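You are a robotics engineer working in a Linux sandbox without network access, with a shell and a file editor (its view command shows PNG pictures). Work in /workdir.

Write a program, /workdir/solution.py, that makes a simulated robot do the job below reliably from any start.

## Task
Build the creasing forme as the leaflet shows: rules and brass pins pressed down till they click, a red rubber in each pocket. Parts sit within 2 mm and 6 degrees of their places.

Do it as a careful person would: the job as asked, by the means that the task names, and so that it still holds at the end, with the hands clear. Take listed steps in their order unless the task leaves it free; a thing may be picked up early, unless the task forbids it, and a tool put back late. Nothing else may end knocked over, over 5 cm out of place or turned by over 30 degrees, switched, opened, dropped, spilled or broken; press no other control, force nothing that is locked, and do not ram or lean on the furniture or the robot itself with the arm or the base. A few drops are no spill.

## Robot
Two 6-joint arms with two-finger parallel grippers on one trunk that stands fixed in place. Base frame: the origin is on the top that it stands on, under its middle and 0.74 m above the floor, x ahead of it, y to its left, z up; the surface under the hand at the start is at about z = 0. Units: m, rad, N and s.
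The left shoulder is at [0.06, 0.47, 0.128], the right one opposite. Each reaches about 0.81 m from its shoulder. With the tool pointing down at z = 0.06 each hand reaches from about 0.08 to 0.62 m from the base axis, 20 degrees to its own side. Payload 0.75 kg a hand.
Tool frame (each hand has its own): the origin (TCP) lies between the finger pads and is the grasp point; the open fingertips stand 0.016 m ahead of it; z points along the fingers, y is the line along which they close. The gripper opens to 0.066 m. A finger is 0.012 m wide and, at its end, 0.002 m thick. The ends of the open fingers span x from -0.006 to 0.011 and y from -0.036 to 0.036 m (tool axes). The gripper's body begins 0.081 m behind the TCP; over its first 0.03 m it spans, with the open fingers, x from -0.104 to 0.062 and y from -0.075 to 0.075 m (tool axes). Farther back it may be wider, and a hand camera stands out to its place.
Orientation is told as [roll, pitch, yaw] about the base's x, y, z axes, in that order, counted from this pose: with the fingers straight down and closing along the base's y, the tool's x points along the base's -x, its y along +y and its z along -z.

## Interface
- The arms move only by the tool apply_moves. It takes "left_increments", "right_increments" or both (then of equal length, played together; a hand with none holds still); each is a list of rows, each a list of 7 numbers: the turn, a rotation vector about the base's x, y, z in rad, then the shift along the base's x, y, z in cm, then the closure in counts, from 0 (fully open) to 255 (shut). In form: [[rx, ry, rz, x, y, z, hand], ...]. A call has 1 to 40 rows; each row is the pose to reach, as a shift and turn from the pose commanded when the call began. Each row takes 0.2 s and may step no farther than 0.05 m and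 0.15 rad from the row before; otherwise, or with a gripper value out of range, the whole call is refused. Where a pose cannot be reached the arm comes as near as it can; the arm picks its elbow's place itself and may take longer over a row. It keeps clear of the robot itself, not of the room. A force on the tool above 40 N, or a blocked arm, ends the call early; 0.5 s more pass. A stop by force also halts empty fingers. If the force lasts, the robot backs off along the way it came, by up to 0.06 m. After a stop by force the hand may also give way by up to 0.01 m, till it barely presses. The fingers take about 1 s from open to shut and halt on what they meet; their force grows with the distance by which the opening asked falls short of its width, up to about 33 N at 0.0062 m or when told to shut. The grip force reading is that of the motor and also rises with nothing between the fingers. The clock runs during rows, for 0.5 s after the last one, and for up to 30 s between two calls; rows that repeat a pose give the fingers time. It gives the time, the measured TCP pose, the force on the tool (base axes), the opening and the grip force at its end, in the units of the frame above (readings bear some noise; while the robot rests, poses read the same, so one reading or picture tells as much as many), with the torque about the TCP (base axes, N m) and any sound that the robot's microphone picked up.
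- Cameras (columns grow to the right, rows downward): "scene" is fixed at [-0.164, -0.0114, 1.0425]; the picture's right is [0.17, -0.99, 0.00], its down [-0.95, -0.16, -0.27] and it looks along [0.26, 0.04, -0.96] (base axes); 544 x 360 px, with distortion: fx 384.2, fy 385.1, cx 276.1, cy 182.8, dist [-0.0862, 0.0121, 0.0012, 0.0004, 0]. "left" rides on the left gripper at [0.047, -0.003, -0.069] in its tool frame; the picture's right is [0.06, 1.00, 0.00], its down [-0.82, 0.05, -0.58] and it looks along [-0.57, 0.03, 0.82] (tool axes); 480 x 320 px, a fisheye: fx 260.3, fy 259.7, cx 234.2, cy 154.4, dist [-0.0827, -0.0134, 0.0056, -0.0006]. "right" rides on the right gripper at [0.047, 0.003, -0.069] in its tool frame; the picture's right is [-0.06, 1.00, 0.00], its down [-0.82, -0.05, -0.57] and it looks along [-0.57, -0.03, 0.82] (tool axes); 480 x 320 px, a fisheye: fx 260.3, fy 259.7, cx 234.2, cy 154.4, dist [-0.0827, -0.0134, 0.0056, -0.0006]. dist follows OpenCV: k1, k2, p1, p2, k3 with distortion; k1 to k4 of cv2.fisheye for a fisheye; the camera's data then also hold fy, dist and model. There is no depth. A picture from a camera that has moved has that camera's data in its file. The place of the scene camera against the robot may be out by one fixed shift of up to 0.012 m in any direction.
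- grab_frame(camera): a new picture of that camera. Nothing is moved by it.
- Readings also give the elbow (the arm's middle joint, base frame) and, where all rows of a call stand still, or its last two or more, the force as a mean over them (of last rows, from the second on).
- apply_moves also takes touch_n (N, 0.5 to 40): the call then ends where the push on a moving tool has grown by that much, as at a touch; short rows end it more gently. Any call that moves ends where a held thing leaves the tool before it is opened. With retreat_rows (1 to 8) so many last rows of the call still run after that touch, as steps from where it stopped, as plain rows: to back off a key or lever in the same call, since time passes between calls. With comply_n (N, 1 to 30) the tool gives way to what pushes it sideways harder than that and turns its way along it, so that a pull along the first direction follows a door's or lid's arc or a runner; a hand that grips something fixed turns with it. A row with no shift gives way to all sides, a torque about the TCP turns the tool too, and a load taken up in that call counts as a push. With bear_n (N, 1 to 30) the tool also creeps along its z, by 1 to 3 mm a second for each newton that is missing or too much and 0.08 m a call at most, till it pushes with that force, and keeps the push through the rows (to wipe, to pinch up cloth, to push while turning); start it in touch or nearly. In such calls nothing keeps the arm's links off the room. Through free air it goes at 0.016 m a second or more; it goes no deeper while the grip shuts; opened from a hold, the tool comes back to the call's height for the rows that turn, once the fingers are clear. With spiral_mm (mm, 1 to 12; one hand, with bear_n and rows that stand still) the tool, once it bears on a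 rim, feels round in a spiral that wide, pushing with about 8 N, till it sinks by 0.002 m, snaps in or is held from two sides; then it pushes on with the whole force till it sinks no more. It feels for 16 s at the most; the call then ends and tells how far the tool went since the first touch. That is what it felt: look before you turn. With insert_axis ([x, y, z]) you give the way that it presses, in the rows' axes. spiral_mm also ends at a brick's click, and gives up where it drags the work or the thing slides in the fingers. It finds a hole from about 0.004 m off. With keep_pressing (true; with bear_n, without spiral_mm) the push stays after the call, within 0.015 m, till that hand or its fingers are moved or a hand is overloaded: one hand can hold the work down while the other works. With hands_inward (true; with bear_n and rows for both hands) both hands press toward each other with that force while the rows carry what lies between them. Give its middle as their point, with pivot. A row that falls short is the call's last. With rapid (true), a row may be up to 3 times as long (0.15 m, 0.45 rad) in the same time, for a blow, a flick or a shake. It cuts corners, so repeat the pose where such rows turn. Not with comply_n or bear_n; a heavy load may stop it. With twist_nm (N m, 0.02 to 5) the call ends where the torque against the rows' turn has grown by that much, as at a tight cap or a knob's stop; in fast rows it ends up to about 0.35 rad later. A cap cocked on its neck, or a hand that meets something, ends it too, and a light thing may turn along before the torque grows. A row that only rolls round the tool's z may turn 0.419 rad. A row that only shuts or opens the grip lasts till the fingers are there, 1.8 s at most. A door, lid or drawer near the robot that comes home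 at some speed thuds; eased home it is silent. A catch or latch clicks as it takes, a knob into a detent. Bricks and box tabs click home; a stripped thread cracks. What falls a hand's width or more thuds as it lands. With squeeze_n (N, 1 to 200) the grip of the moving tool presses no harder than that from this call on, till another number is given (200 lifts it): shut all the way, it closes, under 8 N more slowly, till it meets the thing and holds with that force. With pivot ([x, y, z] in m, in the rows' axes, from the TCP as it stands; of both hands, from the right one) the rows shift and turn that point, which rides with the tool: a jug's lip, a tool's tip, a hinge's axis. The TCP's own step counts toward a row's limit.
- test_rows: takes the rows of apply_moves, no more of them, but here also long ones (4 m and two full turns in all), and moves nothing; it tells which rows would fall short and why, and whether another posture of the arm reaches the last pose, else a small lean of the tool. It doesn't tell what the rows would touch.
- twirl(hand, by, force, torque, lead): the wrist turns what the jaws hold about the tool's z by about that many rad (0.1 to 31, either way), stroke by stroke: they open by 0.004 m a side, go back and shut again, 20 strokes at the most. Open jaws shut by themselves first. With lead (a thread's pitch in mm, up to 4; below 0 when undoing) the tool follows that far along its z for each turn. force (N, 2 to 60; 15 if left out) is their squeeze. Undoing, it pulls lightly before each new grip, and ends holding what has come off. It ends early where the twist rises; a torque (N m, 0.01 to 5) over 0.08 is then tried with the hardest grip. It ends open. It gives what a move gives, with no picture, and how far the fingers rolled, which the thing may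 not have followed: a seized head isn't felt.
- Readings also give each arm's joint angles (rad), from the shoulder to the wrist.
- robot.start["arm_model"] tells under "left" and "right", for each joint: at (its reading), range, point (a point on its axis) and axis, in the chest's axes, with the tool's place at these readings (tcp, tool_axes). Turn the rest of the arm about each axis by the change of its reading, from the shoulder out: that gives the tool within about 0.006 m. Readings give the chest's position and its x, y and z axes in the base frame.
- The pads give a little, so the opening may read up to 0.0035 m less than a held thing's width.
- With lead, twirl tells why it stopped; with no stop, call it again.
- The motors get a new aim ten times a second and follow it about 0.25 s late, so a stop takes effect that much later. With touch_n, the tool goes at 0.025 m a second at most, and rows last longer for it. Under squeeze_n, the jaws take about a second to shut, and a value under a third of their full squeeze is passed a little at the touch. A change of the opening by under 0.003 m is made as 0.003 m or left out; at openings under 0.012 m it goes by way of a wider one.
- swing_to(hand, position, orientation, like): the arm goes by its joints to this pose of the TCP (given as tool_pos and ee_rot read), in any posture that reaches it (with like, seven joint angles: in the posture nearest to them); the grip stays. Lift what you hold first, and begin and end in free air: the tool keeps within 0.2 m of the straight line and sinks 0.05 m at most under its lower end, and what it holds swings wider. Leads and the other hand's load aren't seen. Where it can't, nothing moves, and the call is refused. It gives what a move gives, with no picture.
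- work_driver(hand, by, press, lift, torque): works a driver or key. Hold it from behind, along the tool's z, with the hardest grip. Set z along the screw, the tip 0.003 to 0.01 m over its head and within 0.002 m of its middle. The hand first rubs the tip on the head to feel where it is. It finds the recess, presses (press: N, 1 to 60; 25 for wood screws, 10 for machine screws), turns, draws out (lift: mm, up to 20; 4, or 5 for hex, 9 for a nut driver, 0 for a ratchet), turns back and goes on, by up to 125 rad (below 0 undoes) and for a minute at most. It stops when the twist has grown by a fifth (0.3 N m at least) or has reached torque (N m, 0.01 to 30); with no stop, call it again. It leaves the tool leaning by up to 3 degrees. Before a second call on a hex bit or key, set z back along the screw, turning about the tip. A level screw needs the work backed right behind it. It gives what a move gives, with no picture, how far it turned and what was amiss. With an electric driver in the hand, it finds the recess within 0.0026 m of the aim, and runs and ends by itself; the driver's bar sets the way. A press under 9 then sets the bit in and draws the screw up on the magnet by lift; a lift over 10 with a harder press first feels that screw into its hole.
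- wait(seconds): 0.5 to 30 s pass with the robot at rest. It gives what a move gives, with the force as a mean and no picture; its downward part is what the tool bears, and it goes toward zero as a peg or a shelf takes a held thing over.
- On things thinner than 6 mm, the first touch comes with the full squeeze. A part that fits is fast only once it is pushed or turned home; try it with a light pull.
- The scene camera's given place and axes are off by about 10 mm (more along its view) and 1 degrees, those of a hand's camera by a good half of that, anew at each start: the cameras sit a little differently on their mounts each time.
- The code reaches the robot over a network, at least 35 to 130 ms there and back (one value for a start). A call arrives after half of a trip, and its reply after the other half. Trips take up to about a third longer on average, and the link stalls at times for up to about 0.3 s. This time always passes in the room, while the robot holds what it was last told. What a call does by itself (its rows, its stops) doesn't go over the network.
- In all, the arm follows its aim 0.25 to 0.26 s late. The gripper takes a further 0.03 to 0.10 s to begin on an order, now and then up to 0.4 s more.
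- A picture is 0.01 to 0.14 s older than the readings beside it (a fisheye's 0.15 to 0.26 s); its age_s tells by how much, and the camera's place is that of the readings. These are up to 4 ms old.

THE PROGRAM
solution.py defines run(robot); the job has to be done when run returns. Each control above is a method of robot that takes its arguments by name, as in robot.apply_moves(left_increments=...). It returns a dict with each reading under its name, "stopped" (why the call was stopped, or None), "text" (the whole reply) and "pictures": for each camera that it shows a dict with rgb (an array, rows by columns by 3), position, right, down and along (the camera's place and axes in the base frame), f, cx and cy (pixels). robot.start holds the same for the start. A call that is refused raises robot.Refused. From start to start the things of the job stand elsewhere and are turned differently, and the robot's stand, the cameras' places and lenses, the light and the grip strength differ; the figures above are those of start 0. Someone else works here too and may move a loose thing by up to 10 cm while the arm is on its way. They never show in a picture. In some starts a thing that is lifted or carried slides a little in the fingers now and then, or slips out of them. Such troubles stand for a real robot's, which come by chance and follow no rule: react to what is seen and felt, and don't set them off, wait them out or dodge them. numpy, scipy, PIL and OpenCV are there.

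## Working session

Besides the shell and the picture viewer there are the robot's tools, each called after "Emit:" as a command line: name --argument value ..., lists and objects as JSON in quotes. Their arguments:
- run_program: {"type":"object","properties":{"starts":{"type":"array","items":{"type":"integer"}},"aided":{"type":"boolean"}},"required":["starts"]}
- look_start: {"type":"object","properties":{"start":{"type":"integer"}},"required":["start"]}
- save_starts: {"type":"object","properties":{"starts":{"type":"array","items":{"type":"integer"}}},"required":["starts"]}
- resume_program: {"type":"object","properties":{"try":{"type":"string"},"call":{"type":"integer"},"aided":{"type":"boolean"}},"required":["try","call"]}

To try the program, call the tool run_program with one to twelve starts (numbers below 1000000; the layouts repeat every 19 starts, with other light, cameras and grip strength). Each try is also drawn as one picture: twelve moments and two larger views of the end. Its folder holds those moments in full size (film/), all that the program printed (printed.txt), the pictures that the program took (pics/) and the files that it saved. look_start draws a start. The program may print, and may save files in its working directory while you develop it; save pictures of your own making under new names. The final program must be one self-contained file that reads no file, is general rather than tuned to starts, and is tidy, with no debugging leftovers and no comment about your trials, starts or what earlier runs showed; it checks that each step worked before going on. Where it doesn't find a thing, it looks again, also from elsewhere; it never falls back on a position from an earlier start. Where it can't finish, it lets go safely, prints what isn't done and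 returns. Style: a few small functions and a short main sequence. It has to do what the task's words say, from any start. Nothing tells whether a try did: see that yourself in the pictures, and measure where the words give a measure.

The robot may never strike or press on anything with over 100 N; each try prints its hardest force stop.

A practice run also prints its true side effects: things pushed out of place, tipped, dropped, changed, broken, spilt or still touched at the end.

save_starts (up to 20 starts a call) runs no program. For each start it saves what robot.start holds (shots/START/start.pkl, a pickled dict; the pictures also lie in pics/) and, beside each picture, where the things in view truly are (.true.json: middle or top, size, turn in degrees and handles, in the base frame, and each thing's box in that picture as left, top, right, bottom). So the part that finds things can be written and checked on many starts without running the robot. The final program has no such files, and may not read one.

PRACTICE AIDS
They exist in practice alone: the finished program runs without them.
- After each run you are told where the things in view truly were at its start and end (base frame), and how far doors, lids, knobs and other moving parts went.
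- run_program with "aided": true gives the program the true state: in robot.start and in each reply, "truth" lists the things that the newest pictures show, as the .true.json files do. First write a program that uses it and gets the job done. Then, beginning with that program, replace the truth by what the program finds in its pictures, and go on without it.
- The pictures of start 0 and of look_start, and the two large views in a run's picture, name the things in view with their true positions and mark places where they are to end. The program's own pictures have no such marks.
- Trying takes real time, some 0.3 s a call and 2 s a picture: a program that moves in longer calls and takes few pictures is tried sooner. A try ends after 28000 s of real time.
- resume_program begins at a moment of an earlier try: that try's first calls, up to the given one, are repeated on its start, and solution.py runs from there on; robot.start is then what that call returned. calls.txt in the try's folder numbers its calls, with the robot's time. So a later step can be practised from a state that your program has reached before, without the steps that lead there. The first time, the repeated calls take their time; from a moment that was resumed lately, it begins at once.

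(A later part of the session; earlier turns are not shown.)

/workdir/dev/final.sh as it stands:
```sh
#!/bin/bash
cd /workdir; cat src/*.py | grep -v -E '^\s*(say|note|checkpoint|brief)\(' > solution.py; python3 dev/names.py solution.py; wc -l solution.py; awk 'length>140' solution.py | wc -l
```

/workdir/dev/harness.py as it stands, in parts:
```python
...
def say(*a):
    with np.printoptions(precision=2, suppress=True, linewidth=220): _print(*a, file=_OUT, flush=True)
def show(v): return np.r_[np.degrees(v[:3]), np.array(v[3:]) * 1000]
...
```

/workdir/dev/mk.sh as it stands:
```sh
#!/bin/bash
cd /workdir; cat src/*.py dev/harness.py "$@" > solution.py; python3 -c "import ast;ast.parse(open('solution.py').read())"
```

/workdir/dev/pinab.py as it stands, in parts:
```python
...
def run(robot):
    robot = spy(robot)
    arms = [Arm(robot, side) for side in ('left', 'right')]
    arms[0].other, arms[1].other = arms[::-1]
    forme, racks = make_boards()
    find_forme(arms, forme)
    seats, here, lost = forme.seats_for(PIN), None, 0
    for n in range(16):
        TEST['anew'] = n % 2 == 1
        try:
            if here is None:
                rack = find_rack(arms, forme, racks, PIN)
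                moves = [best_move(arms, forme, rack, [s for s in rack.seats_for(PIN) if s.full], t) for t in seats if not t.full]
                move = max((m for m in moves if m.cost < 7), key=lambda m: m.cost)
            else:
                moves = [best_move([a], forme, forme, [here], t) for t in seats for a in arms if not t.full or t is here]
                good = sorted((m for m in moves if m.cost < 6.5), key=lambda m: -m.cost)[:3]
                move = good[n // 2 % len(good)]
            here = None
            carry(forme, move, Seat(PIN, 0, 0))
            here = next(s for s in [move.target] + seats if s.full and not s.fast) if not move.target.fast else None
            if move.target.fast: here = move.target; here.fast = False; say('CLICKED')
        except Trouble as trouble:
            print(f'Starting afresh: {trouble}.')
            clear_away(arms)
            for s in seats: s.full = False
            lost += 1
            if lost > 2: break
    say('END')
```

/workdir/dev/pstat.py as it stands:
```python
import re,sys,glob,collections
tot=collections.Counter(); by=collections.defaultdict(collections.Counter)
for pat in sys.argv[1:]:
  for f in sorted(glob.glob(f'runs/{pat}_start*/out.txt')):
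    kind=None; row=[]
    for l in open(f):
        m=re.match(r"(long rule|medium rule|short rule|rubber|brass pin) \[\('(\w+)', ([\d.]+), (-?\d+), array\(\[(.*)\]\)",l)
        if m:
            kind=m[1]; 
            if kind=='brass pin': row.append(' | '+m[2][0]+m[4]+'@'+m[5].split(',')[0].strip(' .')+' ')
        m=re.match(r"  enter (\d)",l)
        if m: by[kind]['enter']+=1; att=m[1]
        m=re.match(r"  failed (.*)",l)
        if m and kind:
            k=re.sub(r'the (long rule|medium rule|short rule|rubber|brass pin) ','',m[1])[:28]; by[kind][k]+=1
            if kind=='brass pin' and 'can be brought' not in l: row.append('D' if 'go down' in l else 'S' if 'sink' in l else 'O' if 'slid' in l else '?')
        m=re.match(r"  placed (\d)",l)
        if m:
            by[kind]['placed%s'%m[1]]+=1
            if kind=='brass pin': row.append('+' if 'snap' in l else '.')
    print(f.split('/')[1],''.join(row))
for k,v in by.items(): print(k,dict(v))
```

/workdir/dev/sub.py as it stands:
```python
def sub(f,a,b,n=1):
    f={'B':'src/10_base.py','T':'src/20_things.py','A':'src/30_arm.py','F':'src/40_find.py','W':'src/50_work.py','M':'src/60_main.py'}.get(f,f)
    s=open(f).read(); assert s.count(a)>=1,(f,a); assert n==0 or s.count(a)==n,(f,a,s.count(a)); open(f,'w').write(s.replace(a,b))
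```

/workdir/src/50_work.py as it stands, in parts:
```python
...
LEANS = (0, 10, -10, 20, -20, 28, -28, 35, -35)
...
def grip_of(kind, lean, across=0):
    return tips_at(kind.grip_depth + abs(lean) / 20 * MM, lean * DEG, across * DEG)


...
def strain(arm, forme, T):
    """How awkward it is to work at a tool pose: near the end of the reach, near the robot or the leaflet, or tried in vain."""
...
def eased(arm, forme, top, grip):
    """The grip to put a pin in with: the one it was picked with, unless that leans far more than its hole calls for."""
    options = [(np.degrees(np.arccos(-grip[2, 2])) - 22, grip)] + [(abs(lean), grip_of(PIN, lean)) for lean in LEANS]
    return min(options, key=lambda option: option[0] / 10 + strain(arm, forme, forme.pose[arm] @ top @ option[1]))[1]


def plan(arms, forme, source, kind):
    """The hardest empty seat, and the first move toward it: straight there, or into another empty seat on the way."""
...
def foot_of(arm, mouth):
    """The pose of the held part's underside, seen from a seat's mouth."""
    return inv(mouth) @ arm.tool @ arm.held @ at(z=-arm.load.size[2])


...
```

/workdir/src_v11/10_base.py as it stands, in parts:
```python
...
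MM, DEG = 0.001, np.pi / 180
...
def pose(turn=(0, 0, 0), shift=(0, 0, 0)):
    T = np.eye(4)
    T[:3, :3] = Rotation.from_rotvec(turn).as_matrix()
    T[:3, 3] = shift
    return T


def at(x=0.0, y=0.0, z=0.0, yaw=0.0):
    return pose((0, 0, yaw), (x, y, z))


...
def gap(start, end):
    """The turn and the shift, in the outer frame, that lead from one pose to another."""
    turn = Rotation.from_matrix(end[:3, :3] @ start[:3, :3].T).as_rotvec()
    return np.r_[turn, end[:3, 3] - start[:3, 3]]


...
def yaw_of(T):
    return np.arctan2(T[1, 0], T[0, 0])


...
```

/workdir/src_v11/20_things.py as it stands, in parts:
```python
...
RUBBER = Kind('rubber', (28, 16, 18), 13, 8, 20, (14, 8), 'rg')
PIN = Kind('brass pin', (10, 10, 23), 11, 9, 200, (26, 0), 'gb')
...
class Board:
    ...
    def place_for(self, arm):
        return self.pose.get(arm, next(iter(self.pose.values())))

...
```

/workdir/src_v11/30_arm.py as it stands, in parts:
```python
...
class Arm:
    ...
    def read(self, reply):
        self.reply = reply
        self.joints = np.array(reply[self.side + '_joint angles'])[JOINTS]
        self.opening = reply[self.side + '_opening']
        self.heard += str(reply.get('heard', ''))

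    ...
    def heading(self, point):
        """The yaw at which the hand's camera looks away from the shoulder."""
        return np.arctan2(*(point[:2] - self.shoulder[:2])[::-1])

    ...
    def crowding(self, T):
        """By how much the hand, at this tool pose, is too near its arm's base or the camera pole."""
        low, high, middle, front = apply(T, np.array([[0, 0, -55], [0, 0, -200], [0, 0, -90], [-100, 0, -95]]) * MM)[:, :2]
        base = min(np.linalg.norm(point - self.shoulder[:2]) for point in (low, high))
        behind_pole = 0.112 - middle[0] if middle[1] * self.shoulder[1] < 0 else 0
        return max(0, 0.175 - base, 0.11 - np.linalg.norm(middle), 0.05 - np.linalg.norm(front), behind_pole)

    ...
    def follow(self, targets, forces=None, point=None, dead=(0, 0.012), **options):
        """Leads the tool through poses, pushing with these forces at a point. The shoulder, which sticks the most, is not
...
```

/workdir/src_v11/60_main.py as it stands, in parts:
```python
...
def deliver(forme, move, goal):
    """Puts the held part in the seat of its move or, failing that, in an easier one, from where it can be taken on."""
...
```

```bash
cd /workdir && cat > /tmp/e4.py <<'E'
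from sub import sub
sub('W','''def best_turn(arm, forme, board, seat, grip):
    """The cost and the turn of the easiest way round to hold a part in its seat."""
    top = board.place_for(arm) @ seat.top
    turns = arm.heading(top[:3, 3]) - yaw_of(top) + np.array([0, -40, 40, -80, 80]) * DEG if seat.kind is PIN else (0, np.pi)
    return min((strain(arm, forme, top @ at(yaw=turn) @ grip) + 0.01 * k, turn) for k, turn in enumerate(turns))
''','''def tilting_strain(arm, top, grip):
    """How awkward it is to tilt a pin at its hole, toward the easier side."""
    poses = [top @ pose((side * PIN.tilt[0], 0, 0)) @ grip for side in (1, -1)]
    return min(arm.crowding(T) / (4 * MM) + 5 * (q is None or q[2] < 0.7) for T, q in zip(poses, map(arm.solve, poses)))


def best_turn(arm, forme, board, seat, grip, entering=False):
    """The cost and the turn of the easiest way round to hold a part in its seat."""
    top = board.place_for(arm) @ seat.top
    turns = arm.heading(top[:3, 3]) - yaw_of(top) + np.array([0, -40, 40, -80, 80]) * DEG if seat.kind is PIN else (0, np.pi)
    costs = [strain(arm, forme, top @ at(yaw=turn) @ grip) + 0.01 * k for k, turn in enumerate(turns)]
    if entering and seat.kind is PIN:
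        costs = [cost + tilting_strain(arm, top @ at(yaw=turn), grip) for cost, turn in zip(costs, turns)]
    return min(zip(costs, turns))
''')
sub('W','best_turn(arm, forme, forme, target, grip) if extra','best_turn(arm, forme, forme, target, grip, True) if extra')
sub('M','best_turn(arm, forme, forme, seat, grip), seat)','best_turn(arm, forme, forme, seat, grip, True), seat)')
sub('W','''    options = [(np.degrees(np.arccos(-grip[2, 2])) - 22, grip)] + [(abs(lean), grip_of(PIN, lean)) for lean in LEANS]
    return min(options, key=lambda option: option[0] / 10 + strain(arm, forme, forme.pose[arm] @ top @ option[1]))[1]
''','''    options = [(np.degrees(np.arccos(-grip[2, 2])) - 22, grip)] + [(abs(lean), grip_of(PIN, lean)) for lean in LEANS]
    return min(options, key=lambda o: o[0] / 10 + strain(arm, forme, top @ o[1]) + tilting_strain(arm, top, o[1]))[1]
''')
sub('W','eased(arm, forme, seat.top @ at(yaw=turn), grip)','eased(arm, forme, forme.pose[arm] @ seat.top @ at(yaw=turn), grip)')
sub('W','''            found.append((joints[2] < min(0.8, arm.want[2] - 0.1), arm.crowding(T) // (6 * MM), len(found), way))
''','''            awkward = joints[2] < min(0.8, arm.want[2] - 0.1) or arm.crowding(T) > 18 * MM
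            found.append((awkward, arm.crowding(T) // (6 * MM), len(found), way))
''')
sub('W','[way for stretched, _, _, way in sorted(found) if stretched == min(found)[0]]','[way for awkward, _, _, way in sorted(found) if awkward == min(found)[0]]')
sub('W','''def draw_out(arm, rubber):''','''def pull_out(arm, board):
    """Pulls the held part clear of a board in small steps, straight up and no harder than needed, so that it does not bind."""
    start, force, most = arm.tool, 1.5, 0
    depth = 1.5 * MM - foot_of(arm, board.pose[arm])[2, 3]
    while most < depth and force < 30:
        arm.want = arm.turned = arm.joints
        arm.follow([at(z=most + 3 * MM) @ start], [[0, 0, force]], dead=(0, 0))
        height = gap(start, arm.tool)[5]
        say('      pull %.1f of %.1f' % (force, depth * 1000), show(gap(start, arm.tool)), arm.reply[arm.side + '_ft_force'])
        force, most = 1.4 * force + 1 if height < most + 0.7 * MM else force, max(most, height)


def draw_out(arm, rubber):''')
sub('M','''    try:
        deliver(forme, move, goal)
''','''    try:
        if goal.kind is not RUBBER:
            pull_out(move.arm, move.source)
        deliver(forme, move, goal)
''')
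E
PYTHONPATH=dev python3 /tmp/e4.py; python3 - <<'E'
s=open('/workdir/dev/pinab.py').read()
s=s.replace("TEST['anew'] = n % 2 == 1","TEST['anew'] = n % 4 == 3")
s=s.replace("here = next(s for s in [move.target] + seats if s.full and not s.fast) if not move.target.fast else None\n            if move.target.fast: here = move.target; here.fast = False; say('CLICKED')","here = next((s for s in [move.target] + seats if s.full and not s.fast), None)")
s=s.replace("            for s in seats: s.full = False\n","            here = next((s for s in seats if s.full and not s.fast), None)\n")
s=s.replace("lost > 2","lost > 4 or all(s.fast for s in seats)").replace("        try:\n            if here is None:","        if all(s.fast for s in seats): break\n        try:\n            if here is None:")
s=s.replace("move = max((m for m in moves if m.cost < 7), key=lambda m: m.cost)","move = plan(arms, forme, rack, PIN)[1]")
open('/workdir/dev/pinab.py','w').write(s)
E
dev/final.sh; dev/mk.sh dev/pinab.py
```

```text
undefined set()
unused {'_', 'run'}
1450 solution.py
1
```

Emit:
run_program --starts '[1183,1203,1176,1162]' --aided true

```text
start 1183: the program ran to its end; ended at 1321 s after 1276 calls; force stops 0; side effects: none; picture: runs/050_start1183/film.png
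truly, at the start (base frame, m): ejection rubber middle [0.562, 0.158, 0.009], turned 129.0 degrees; ejection rubber middle [0.562, 0.217, 0.009], turned 102.0 degrees; ejection rubber middle [0.598, 0.274, 0.009], turned 126.0 degrees; ejection rubber middle [0.541, 0.373, 0.009], turned 103.0 degrees; long creasing rule middle [0.36, -0.373, 0.022], turned 72.0 degrees; long creasing rule middle [0.371, -0.338, 0.022], turned 72.0 degrees; long creasing rule middle [0.382, -0.304, 0.022], turned 72.0 degrees; long creasing rule middle [0.393, -0.27, 0.022], turned 72.0 degrees; medium creasing rule middle [0.455, 0.27, 0.022], turned 89.0 degrees; medium creasing rule middle [0.419, 0.27, 0.022], turned 89.0 degrees; medium creasing rule middle [0.383, 0.271, 0.022], turned 89.0 degrees; medium creasing rule middle [0.347, 0.272, 0.022], turned 89.0 degrees; short creasing rule middle [0.457, 0.344, 0.022], turned 89.0 degrees; short creasing rule middle [0.421, 0.344, 0.022], turned 89.0 degrees; short creasing rule middle [0.385, 0.345, 0.022], turned 89.0 degrees; short creasing rule middle [0.349, 0.346, 0.022], turned 89.0 degrees
truly, at the end (base frame, m): ejection rubber middle [0.562, 0.158, 0.009], turned 129.0 degrees; ejection rubber middle [0.562, 0.217, 0.009], turned 102.0 degrees; ejection rubber middle [0.598, 0.274, 0.009], turned 126.0 degrees; ejection rubber middle [0.541, 0.373, 0.009], turned 103.0 degrees; long creasing rule middle [0.362, -0.372, 0.022], turned 73.0 degrees; long creasing rule middle [0.372, -0.338, 0.022], turned 73.0 degrees; long creasing rule middle [0.382, -0.303, 0.022], turned 73.0 degrees; long creasing rule middle [0.393, -0.269, 0.022], turned 73.0 degrees; medium creasing rule middle [0.455, 0.27, 0.022],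 turned 89.0 degrees; medium creasing rule middle [0.419, 0.27, 0.022], turned 89.0 degrees; medium creasing rule middle [0.383, 0.271, 0.022], turned 89.0 degrees; medium creasing rule middle [0.347, 0.272, 0.022], turned 89.0 degrees; short creasing rule middle [0.457, 0.344, 0.022], turned 89.0 degrees; short creasing rule middle [0.421, 0.344, 0.022], turned 89.0 degrees; short creasing rule middle [0.385, 0.345, 0.022], turned 89.0 degrees; short creasing rule middle [0.349, 0.346, 0.022], turned 89.0 degrees

start 1203: the program ran to its end; ended at 1212 s after 1210 calls; force stops 0; side effects: none; picture: runs/050_start1203/film.png
truly, at the start (base frame, m): ejection rubber middle [0.067, -0.202, 0.009], turned -47.0 degrees; ejection rubber middle [0.097, -0.158, 0.009], turned -113.0 degrees; ejection rubber middle [0.008, -0.242, 0.009], turned -37.0 degrees; ejection rubber middle [0.093, -0.26, 0.009], turned -103.0 degrees; long creasing rule middle [0.222, 0.39, 0.022], turned -76.0 degrees; long creasing rule middle [0.231, 0.355, 0.022], turned -76.0 degrees; long creasing rule middle [0.239, 0.32, 0.022], turned -76.0 degrees; long creasing rule middle [0.248, 0.285, 0.022], turned -76.0 degrees; medium creasing rule middle [0.211, -0.226, 0.022], turned -105.0 degrees; medium creasing rule middle [0.245, -0.235, 0.022], turned -105.0 degrees; medium creasing rule middle [0.28, -0.245, 0.022], turned -105.0 degrees; medium creasing rule middle [0.315, -0.254, 0.022], turned -105.0 degrees; short creasing rule middle [0.191, -0.298, 0.022], turned -105.0 degrees; short creasing rule middle [0.226, -0.307, 0.022], turned -105.0 degrees; short creasing rule middle [0.261, -0.316, 0.022], turned -105.0 degrees; short creasing rule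 middle [0.296, -0.326, 0.022], turned -105.0 degrees
truly, at the end (base frame, m): ejection rubber middle [0.067, -0.202, 0.009], turned -47.0 degrees; ejection rubber middle [0.097, -0.158, 0.009], turned -113.0 degrees; ejection rubber middle [0.008, -0.242, 0.009], turned -37.0 degrees; ejection rubber middle [0.093, -0.26, 0.009], turned -103.0 degrees; long creasing rule middle [0.221, 0.388, 0.022], turned -75.0 degrees; long creasing rule middle [0.231, 0.353, 0.022], turned -75.0 degrees; long creasing rule middle [0.24, 0.319, 0.022], turned -75.0 degrees; long creasing rule middle [0.249, 0.284, 0.022], turned -75.0 degrees; medium creasing rule middle [0.245, -0.235, 0.022], turned -105.0 degrees; medium creasing rule middle [0.28, -0.245, 0.022], turned -105.0 degrees; medium creasing rule middle [0.315, -0.254, 0.022], turned -105.0 degrees; short creasing rule middle [0.296, -0.326, 0.022], turned -105.0 degrees; brass lay pin middle [0.149, 0.359, 0.022], turned -75.0 degrees; brass lay pin middle [0.161, 0.316, 0.022], turned -75.0 degrees; brass lay pin middle [0.087, 0.095, 0.019], turned 85.0 degrees; long rule holder middle [0.214, 0.33, 0.009], turned -75.0 degrees

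start 1176: the program ran to its end; ended at 1133 s after 1148 calls; force stops 0; side effects: none; picture: runs/050_start1176/film.png
truly, at the start (base frame, m): ejection rubber middle [0.022, -0.178, 0.009], turned -93.0 degrees; ejection rubber middle [-0.001, -0.224, 0.009], turned -92.0 degrees; ejection rubber middle [0.041, -0.32, 0.009], turned -92.0 degrees; ejection rubber middle [0.127, -0.348, 0.009], turned -127.0 degrees; long creasing rule middle [0.116, 0.317, 0.022], turned -99.0 degrees; long creasing rule middle [0.111, 0.281, 0.022], turned -99.0 degrees; long creasing rule middle [0.105, 0.245, 0.022], turned -99.0 degrees; long creasing rule middle [0.1, 0.21, 0.022], turned -99.0 degrees; medium creasing rule middle [0.207, -0.252, 0.022], turned -63.0 degrees; medium creasing rule middle [0.239, -0.236, 0.022], turned -63.0 degrees; medium creasing rule middle [0.271, -0.219, 0.022], turned -63.0 degrees; medium creasing rule middle [0.303, -0.203, 0.022], turned -63.0 degrees; short creasing rule middle [0.24, -0.318, 0.022], turned -63.0 degrees; short creasing rule middle [0.272, -0.302, 0.022], turned -63.0 degrees; short creasing rule middle [0.304, -0.286, 0.022], turned -63.0 degrees; short creasing rule middle [0.336, -0.269, 0.022], turned -63.0 degrees
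truly, at the end (base frame, m): ejection rubber middle [0.022, -0.178, 0.009], turned -93.0 degrees; ejection rubber middle [-0.001, -0.224, 0.009], turned -92.0 degrees; ejection rubber middle [0.041, -0.32, 0.009], turned -92.0 degrees; ejection rubber middle [0.127, -0.348, 0.009], turned -127.0 degrees; long creasing rule middle [0.117, 0.317, 0.022], turned -99.0 degrees; long creasing rule middle [0.111, 0.281, 0.022], turned -99.0 degrees; long creasing rule middle [0.106, 0.245, 0.022], turned -99.0 degrees; long creasing rule middle [0.1, 0.21, 0.022], turned -99.0 degrees; medium creasing rule middle [0.303, -0.203, 0.022], turned -63.0 degrees; short creasing rule middle [0.336, -0.269, 0.022], turned -63.0 degrees; brass lay pin middle [0.087, 0.095, 0.02], turned 133.0 degrees; long rule holder middle [0.087, 0.267, 0.009], turned -99.0 degrees; leaflet middle [0.388, 0.099, 0.133], turned -89.0 degrees; short rule holder middle [0.269, -0.256, 0.009], turned -63.0 degrees; little tea carton middle [0.24, 0.811, 0.027], turned -94.0 degrees; little tea carton middle [0.16, 0.811, 0.027], turned -93.0 degrees

start 1162: the program ran to its end; ended at 1182 s after 1236 calls; force stops 0; side effects: none; picture: runs/050_start1162/film.png
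truly, at the start (base frame, m): ejection rubber middle [0.346, 0.154, 0.009], turned 109.0 degrees; ejection rubber middle [0.243, 0.319, 0.009], turned 96.0 degrees; ejection rubber middle [0.293, 0.278, 0.009], turned 122.0 degrees; ejection rubber middle [0.185, 0.473, 0.009], turned 59.0 degrees; long creasing rule middle [0.105, -0.283, 0.022], turned 58.0 degrees; long creasing rule middle [0.125, -0.252, 0.022], turned 58.0 degrees; long creasing rule middle [0.144, -0.222, 0.022], turned 58.0 degrees; long creasing rule middle [0.163, -0.192, 0.022], turned 58.0 degrees; medium creasing rule middle [0.095, 0.236, 0.022], turned 85.0 degrees; medium creasing rule middle [0.059, 0.239, 0.022], turned 85.0 degrees; medium creasing rule middle [0.023, 0.243, 0.022], turned 85.0 degrees; medium creasing rule middle [-0.013, 0.246, 0.022], turned 85.0 degrees; short creasing rule middle [0.101, 0.31, 0.022], turned 85.0 degrees; short creasing rule middle [0.066, 0.313, 0.022], turned 85.0 degrees; short creasing rule middle [0.03, 0.316, 0.022], turned 85.0 degrees; short creasing rule middle [-0.006, 0.32, 0.022], turned 85.0 degrees
truly, at the end (base frame, m): ejection rubber middle [0.346, 0.154, 0.009], turned 109.0 degrees; ejection rubber middle [0.243, 0.319, 0.009], turned 96.0 degrees; ejection rubber middle [0.293, 0.278, 0.009], turned 122.0 degrees; ejection rubber middle [0.185, 0.473, 0.009], turned 59.0 degrees; long creasing rule middle [0.105, -0.282, 0.022], turned 58.0 degrees; long creasing rule middle [0.124, -0.251, 0.022], turned 58.0 degrees; long creasing rule middle [0.143, -0.221, 0.022], turned 58.0 degrees; long creasing rule middle [0.162, -0.19, 0.022], turned 58.0 degrees; medium creasing rule middle [0.095, 0.236, 0.022], turned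 85.0 degrees; medium creasing rule middle [0.059, 0.239, 0.022], turned 85.0 degrees; medium creasing rule middle [0.023, 0.243, 0.022], turned 85.0 degrees; medium creasing rule middle [-0.013, 0.246, 0.022], turned 85.0 degrees; short creasing rule middle [0.066, 0.313, 0.022], turned 85.0 degrees; short creasing rule middle [0.03, 0.316, 0.022], turned 85.0 degrees; short creasing rule middle [-0.006, 0.32, 0.022], turned 85.0 degrees; brass lay pin middle [0.264, -0.066, 0.022], turned -16.0 degrees
```

```bash
cd /workdir && ls runs | tail -8 && python3 dev/pstat.py 050 2>&1 | tail -30 && python3 dev/pway.py 050 2>&1 | tail -20; grep -H "TROUBLE\|LOST\|GAVE\|leant" runs/050_start*/out.txt | cut -c1-220 | head -30
```

```text
049_start1175
049_start1176
049_start1183
049_start1203
050_start1162
050_start1176
050_start1183
050_start1203
050_start1162  | r0@-85 . | r28@100 ? | r0@-85 D+ | r28@100 . | l0@119 . | l0@119 . | r28@100 . | r28@100 . | r28@119 ? | r28@119 . | l0@100 . | l0@119 . | r28@100 . | r28@100 D. | r28@119 . | r28@119 D.
050_start1176  | l20@100 . | l28@100 . | l20@-85 . | r20@-85 . | r20@119 . | l20@-85 . | l20@100 . | l28@100 . | l20@-85 . | r20@-85 . | r20@119 . | l20@-85 . | l20@100 . | l20@-85 . | r20@-85 . | r20@-85 .
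050_start1183  | r35@119 . | r35@-85 . | r20@-85 ? | r35@119 . | l0@119 . | l0@119 . | r35@-85 DS. | r28@-85 . | r35@119 . | l20@100 . | l20@100 . | l20@119 . | r35@-85 . | r35@119 O. | l20@100 . | l20@119 .
050_start1203  | l20@119 . | l28@100 . | l20@-85 . | r20@-85 . | r20@100 O??. | l20@119 . | l28@100 . | l35@100 . | l20@-85 . | r20@-85 . | r20@100 . | l20@119 . | l28@100 . | l35@100 . | l20@-85 . | r20@-85 .
brass pin {'enter': 67, 'placed0': 56, 'stopped in row 3 (right hand': 2, 'does not go down': 4, 'placed1': 3, 'was not gripped': 1, 'the corner does not sink int': 1, 'placed2': 1, 'the corner slid over the sea': 2, 'row 4 steps farther than a r': 1, 'the arm fell short': 1, 'placed3': 1}
Counter({('straight', '', True): 30, ('swung', '', True): 5, ('straight', 'lowscore', True): 2, ('swung', 'lowscore', True): 1})
runs/050_start1162/out.txt:LOST? 0.0  (array([ 0.26, -0.02,  0.1 ]), [])
runs/050_start1162/out.txt:TROUBLE Starting afresh: stopped in row 3 (right hand): the held thing left the tool; the commanded pose is now the measured one.
runs/050_start1162/out.txt:LOST? 0.0086  (array([0.25, 0.14, 0.05]), [])
runs/050_start1162/out.txt:TROUBLE Starting afresh: stopped in row 3 (right hand): the arm was blocked; the commanded pose is now the measured one.
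runs/050_start1183/out.txt:TROUBLE Starting afresh: the brass pin was not gripped.
runs/050_start1183/out.txt:    * 765.1 the right forearm leant on something, up to 6 N
```

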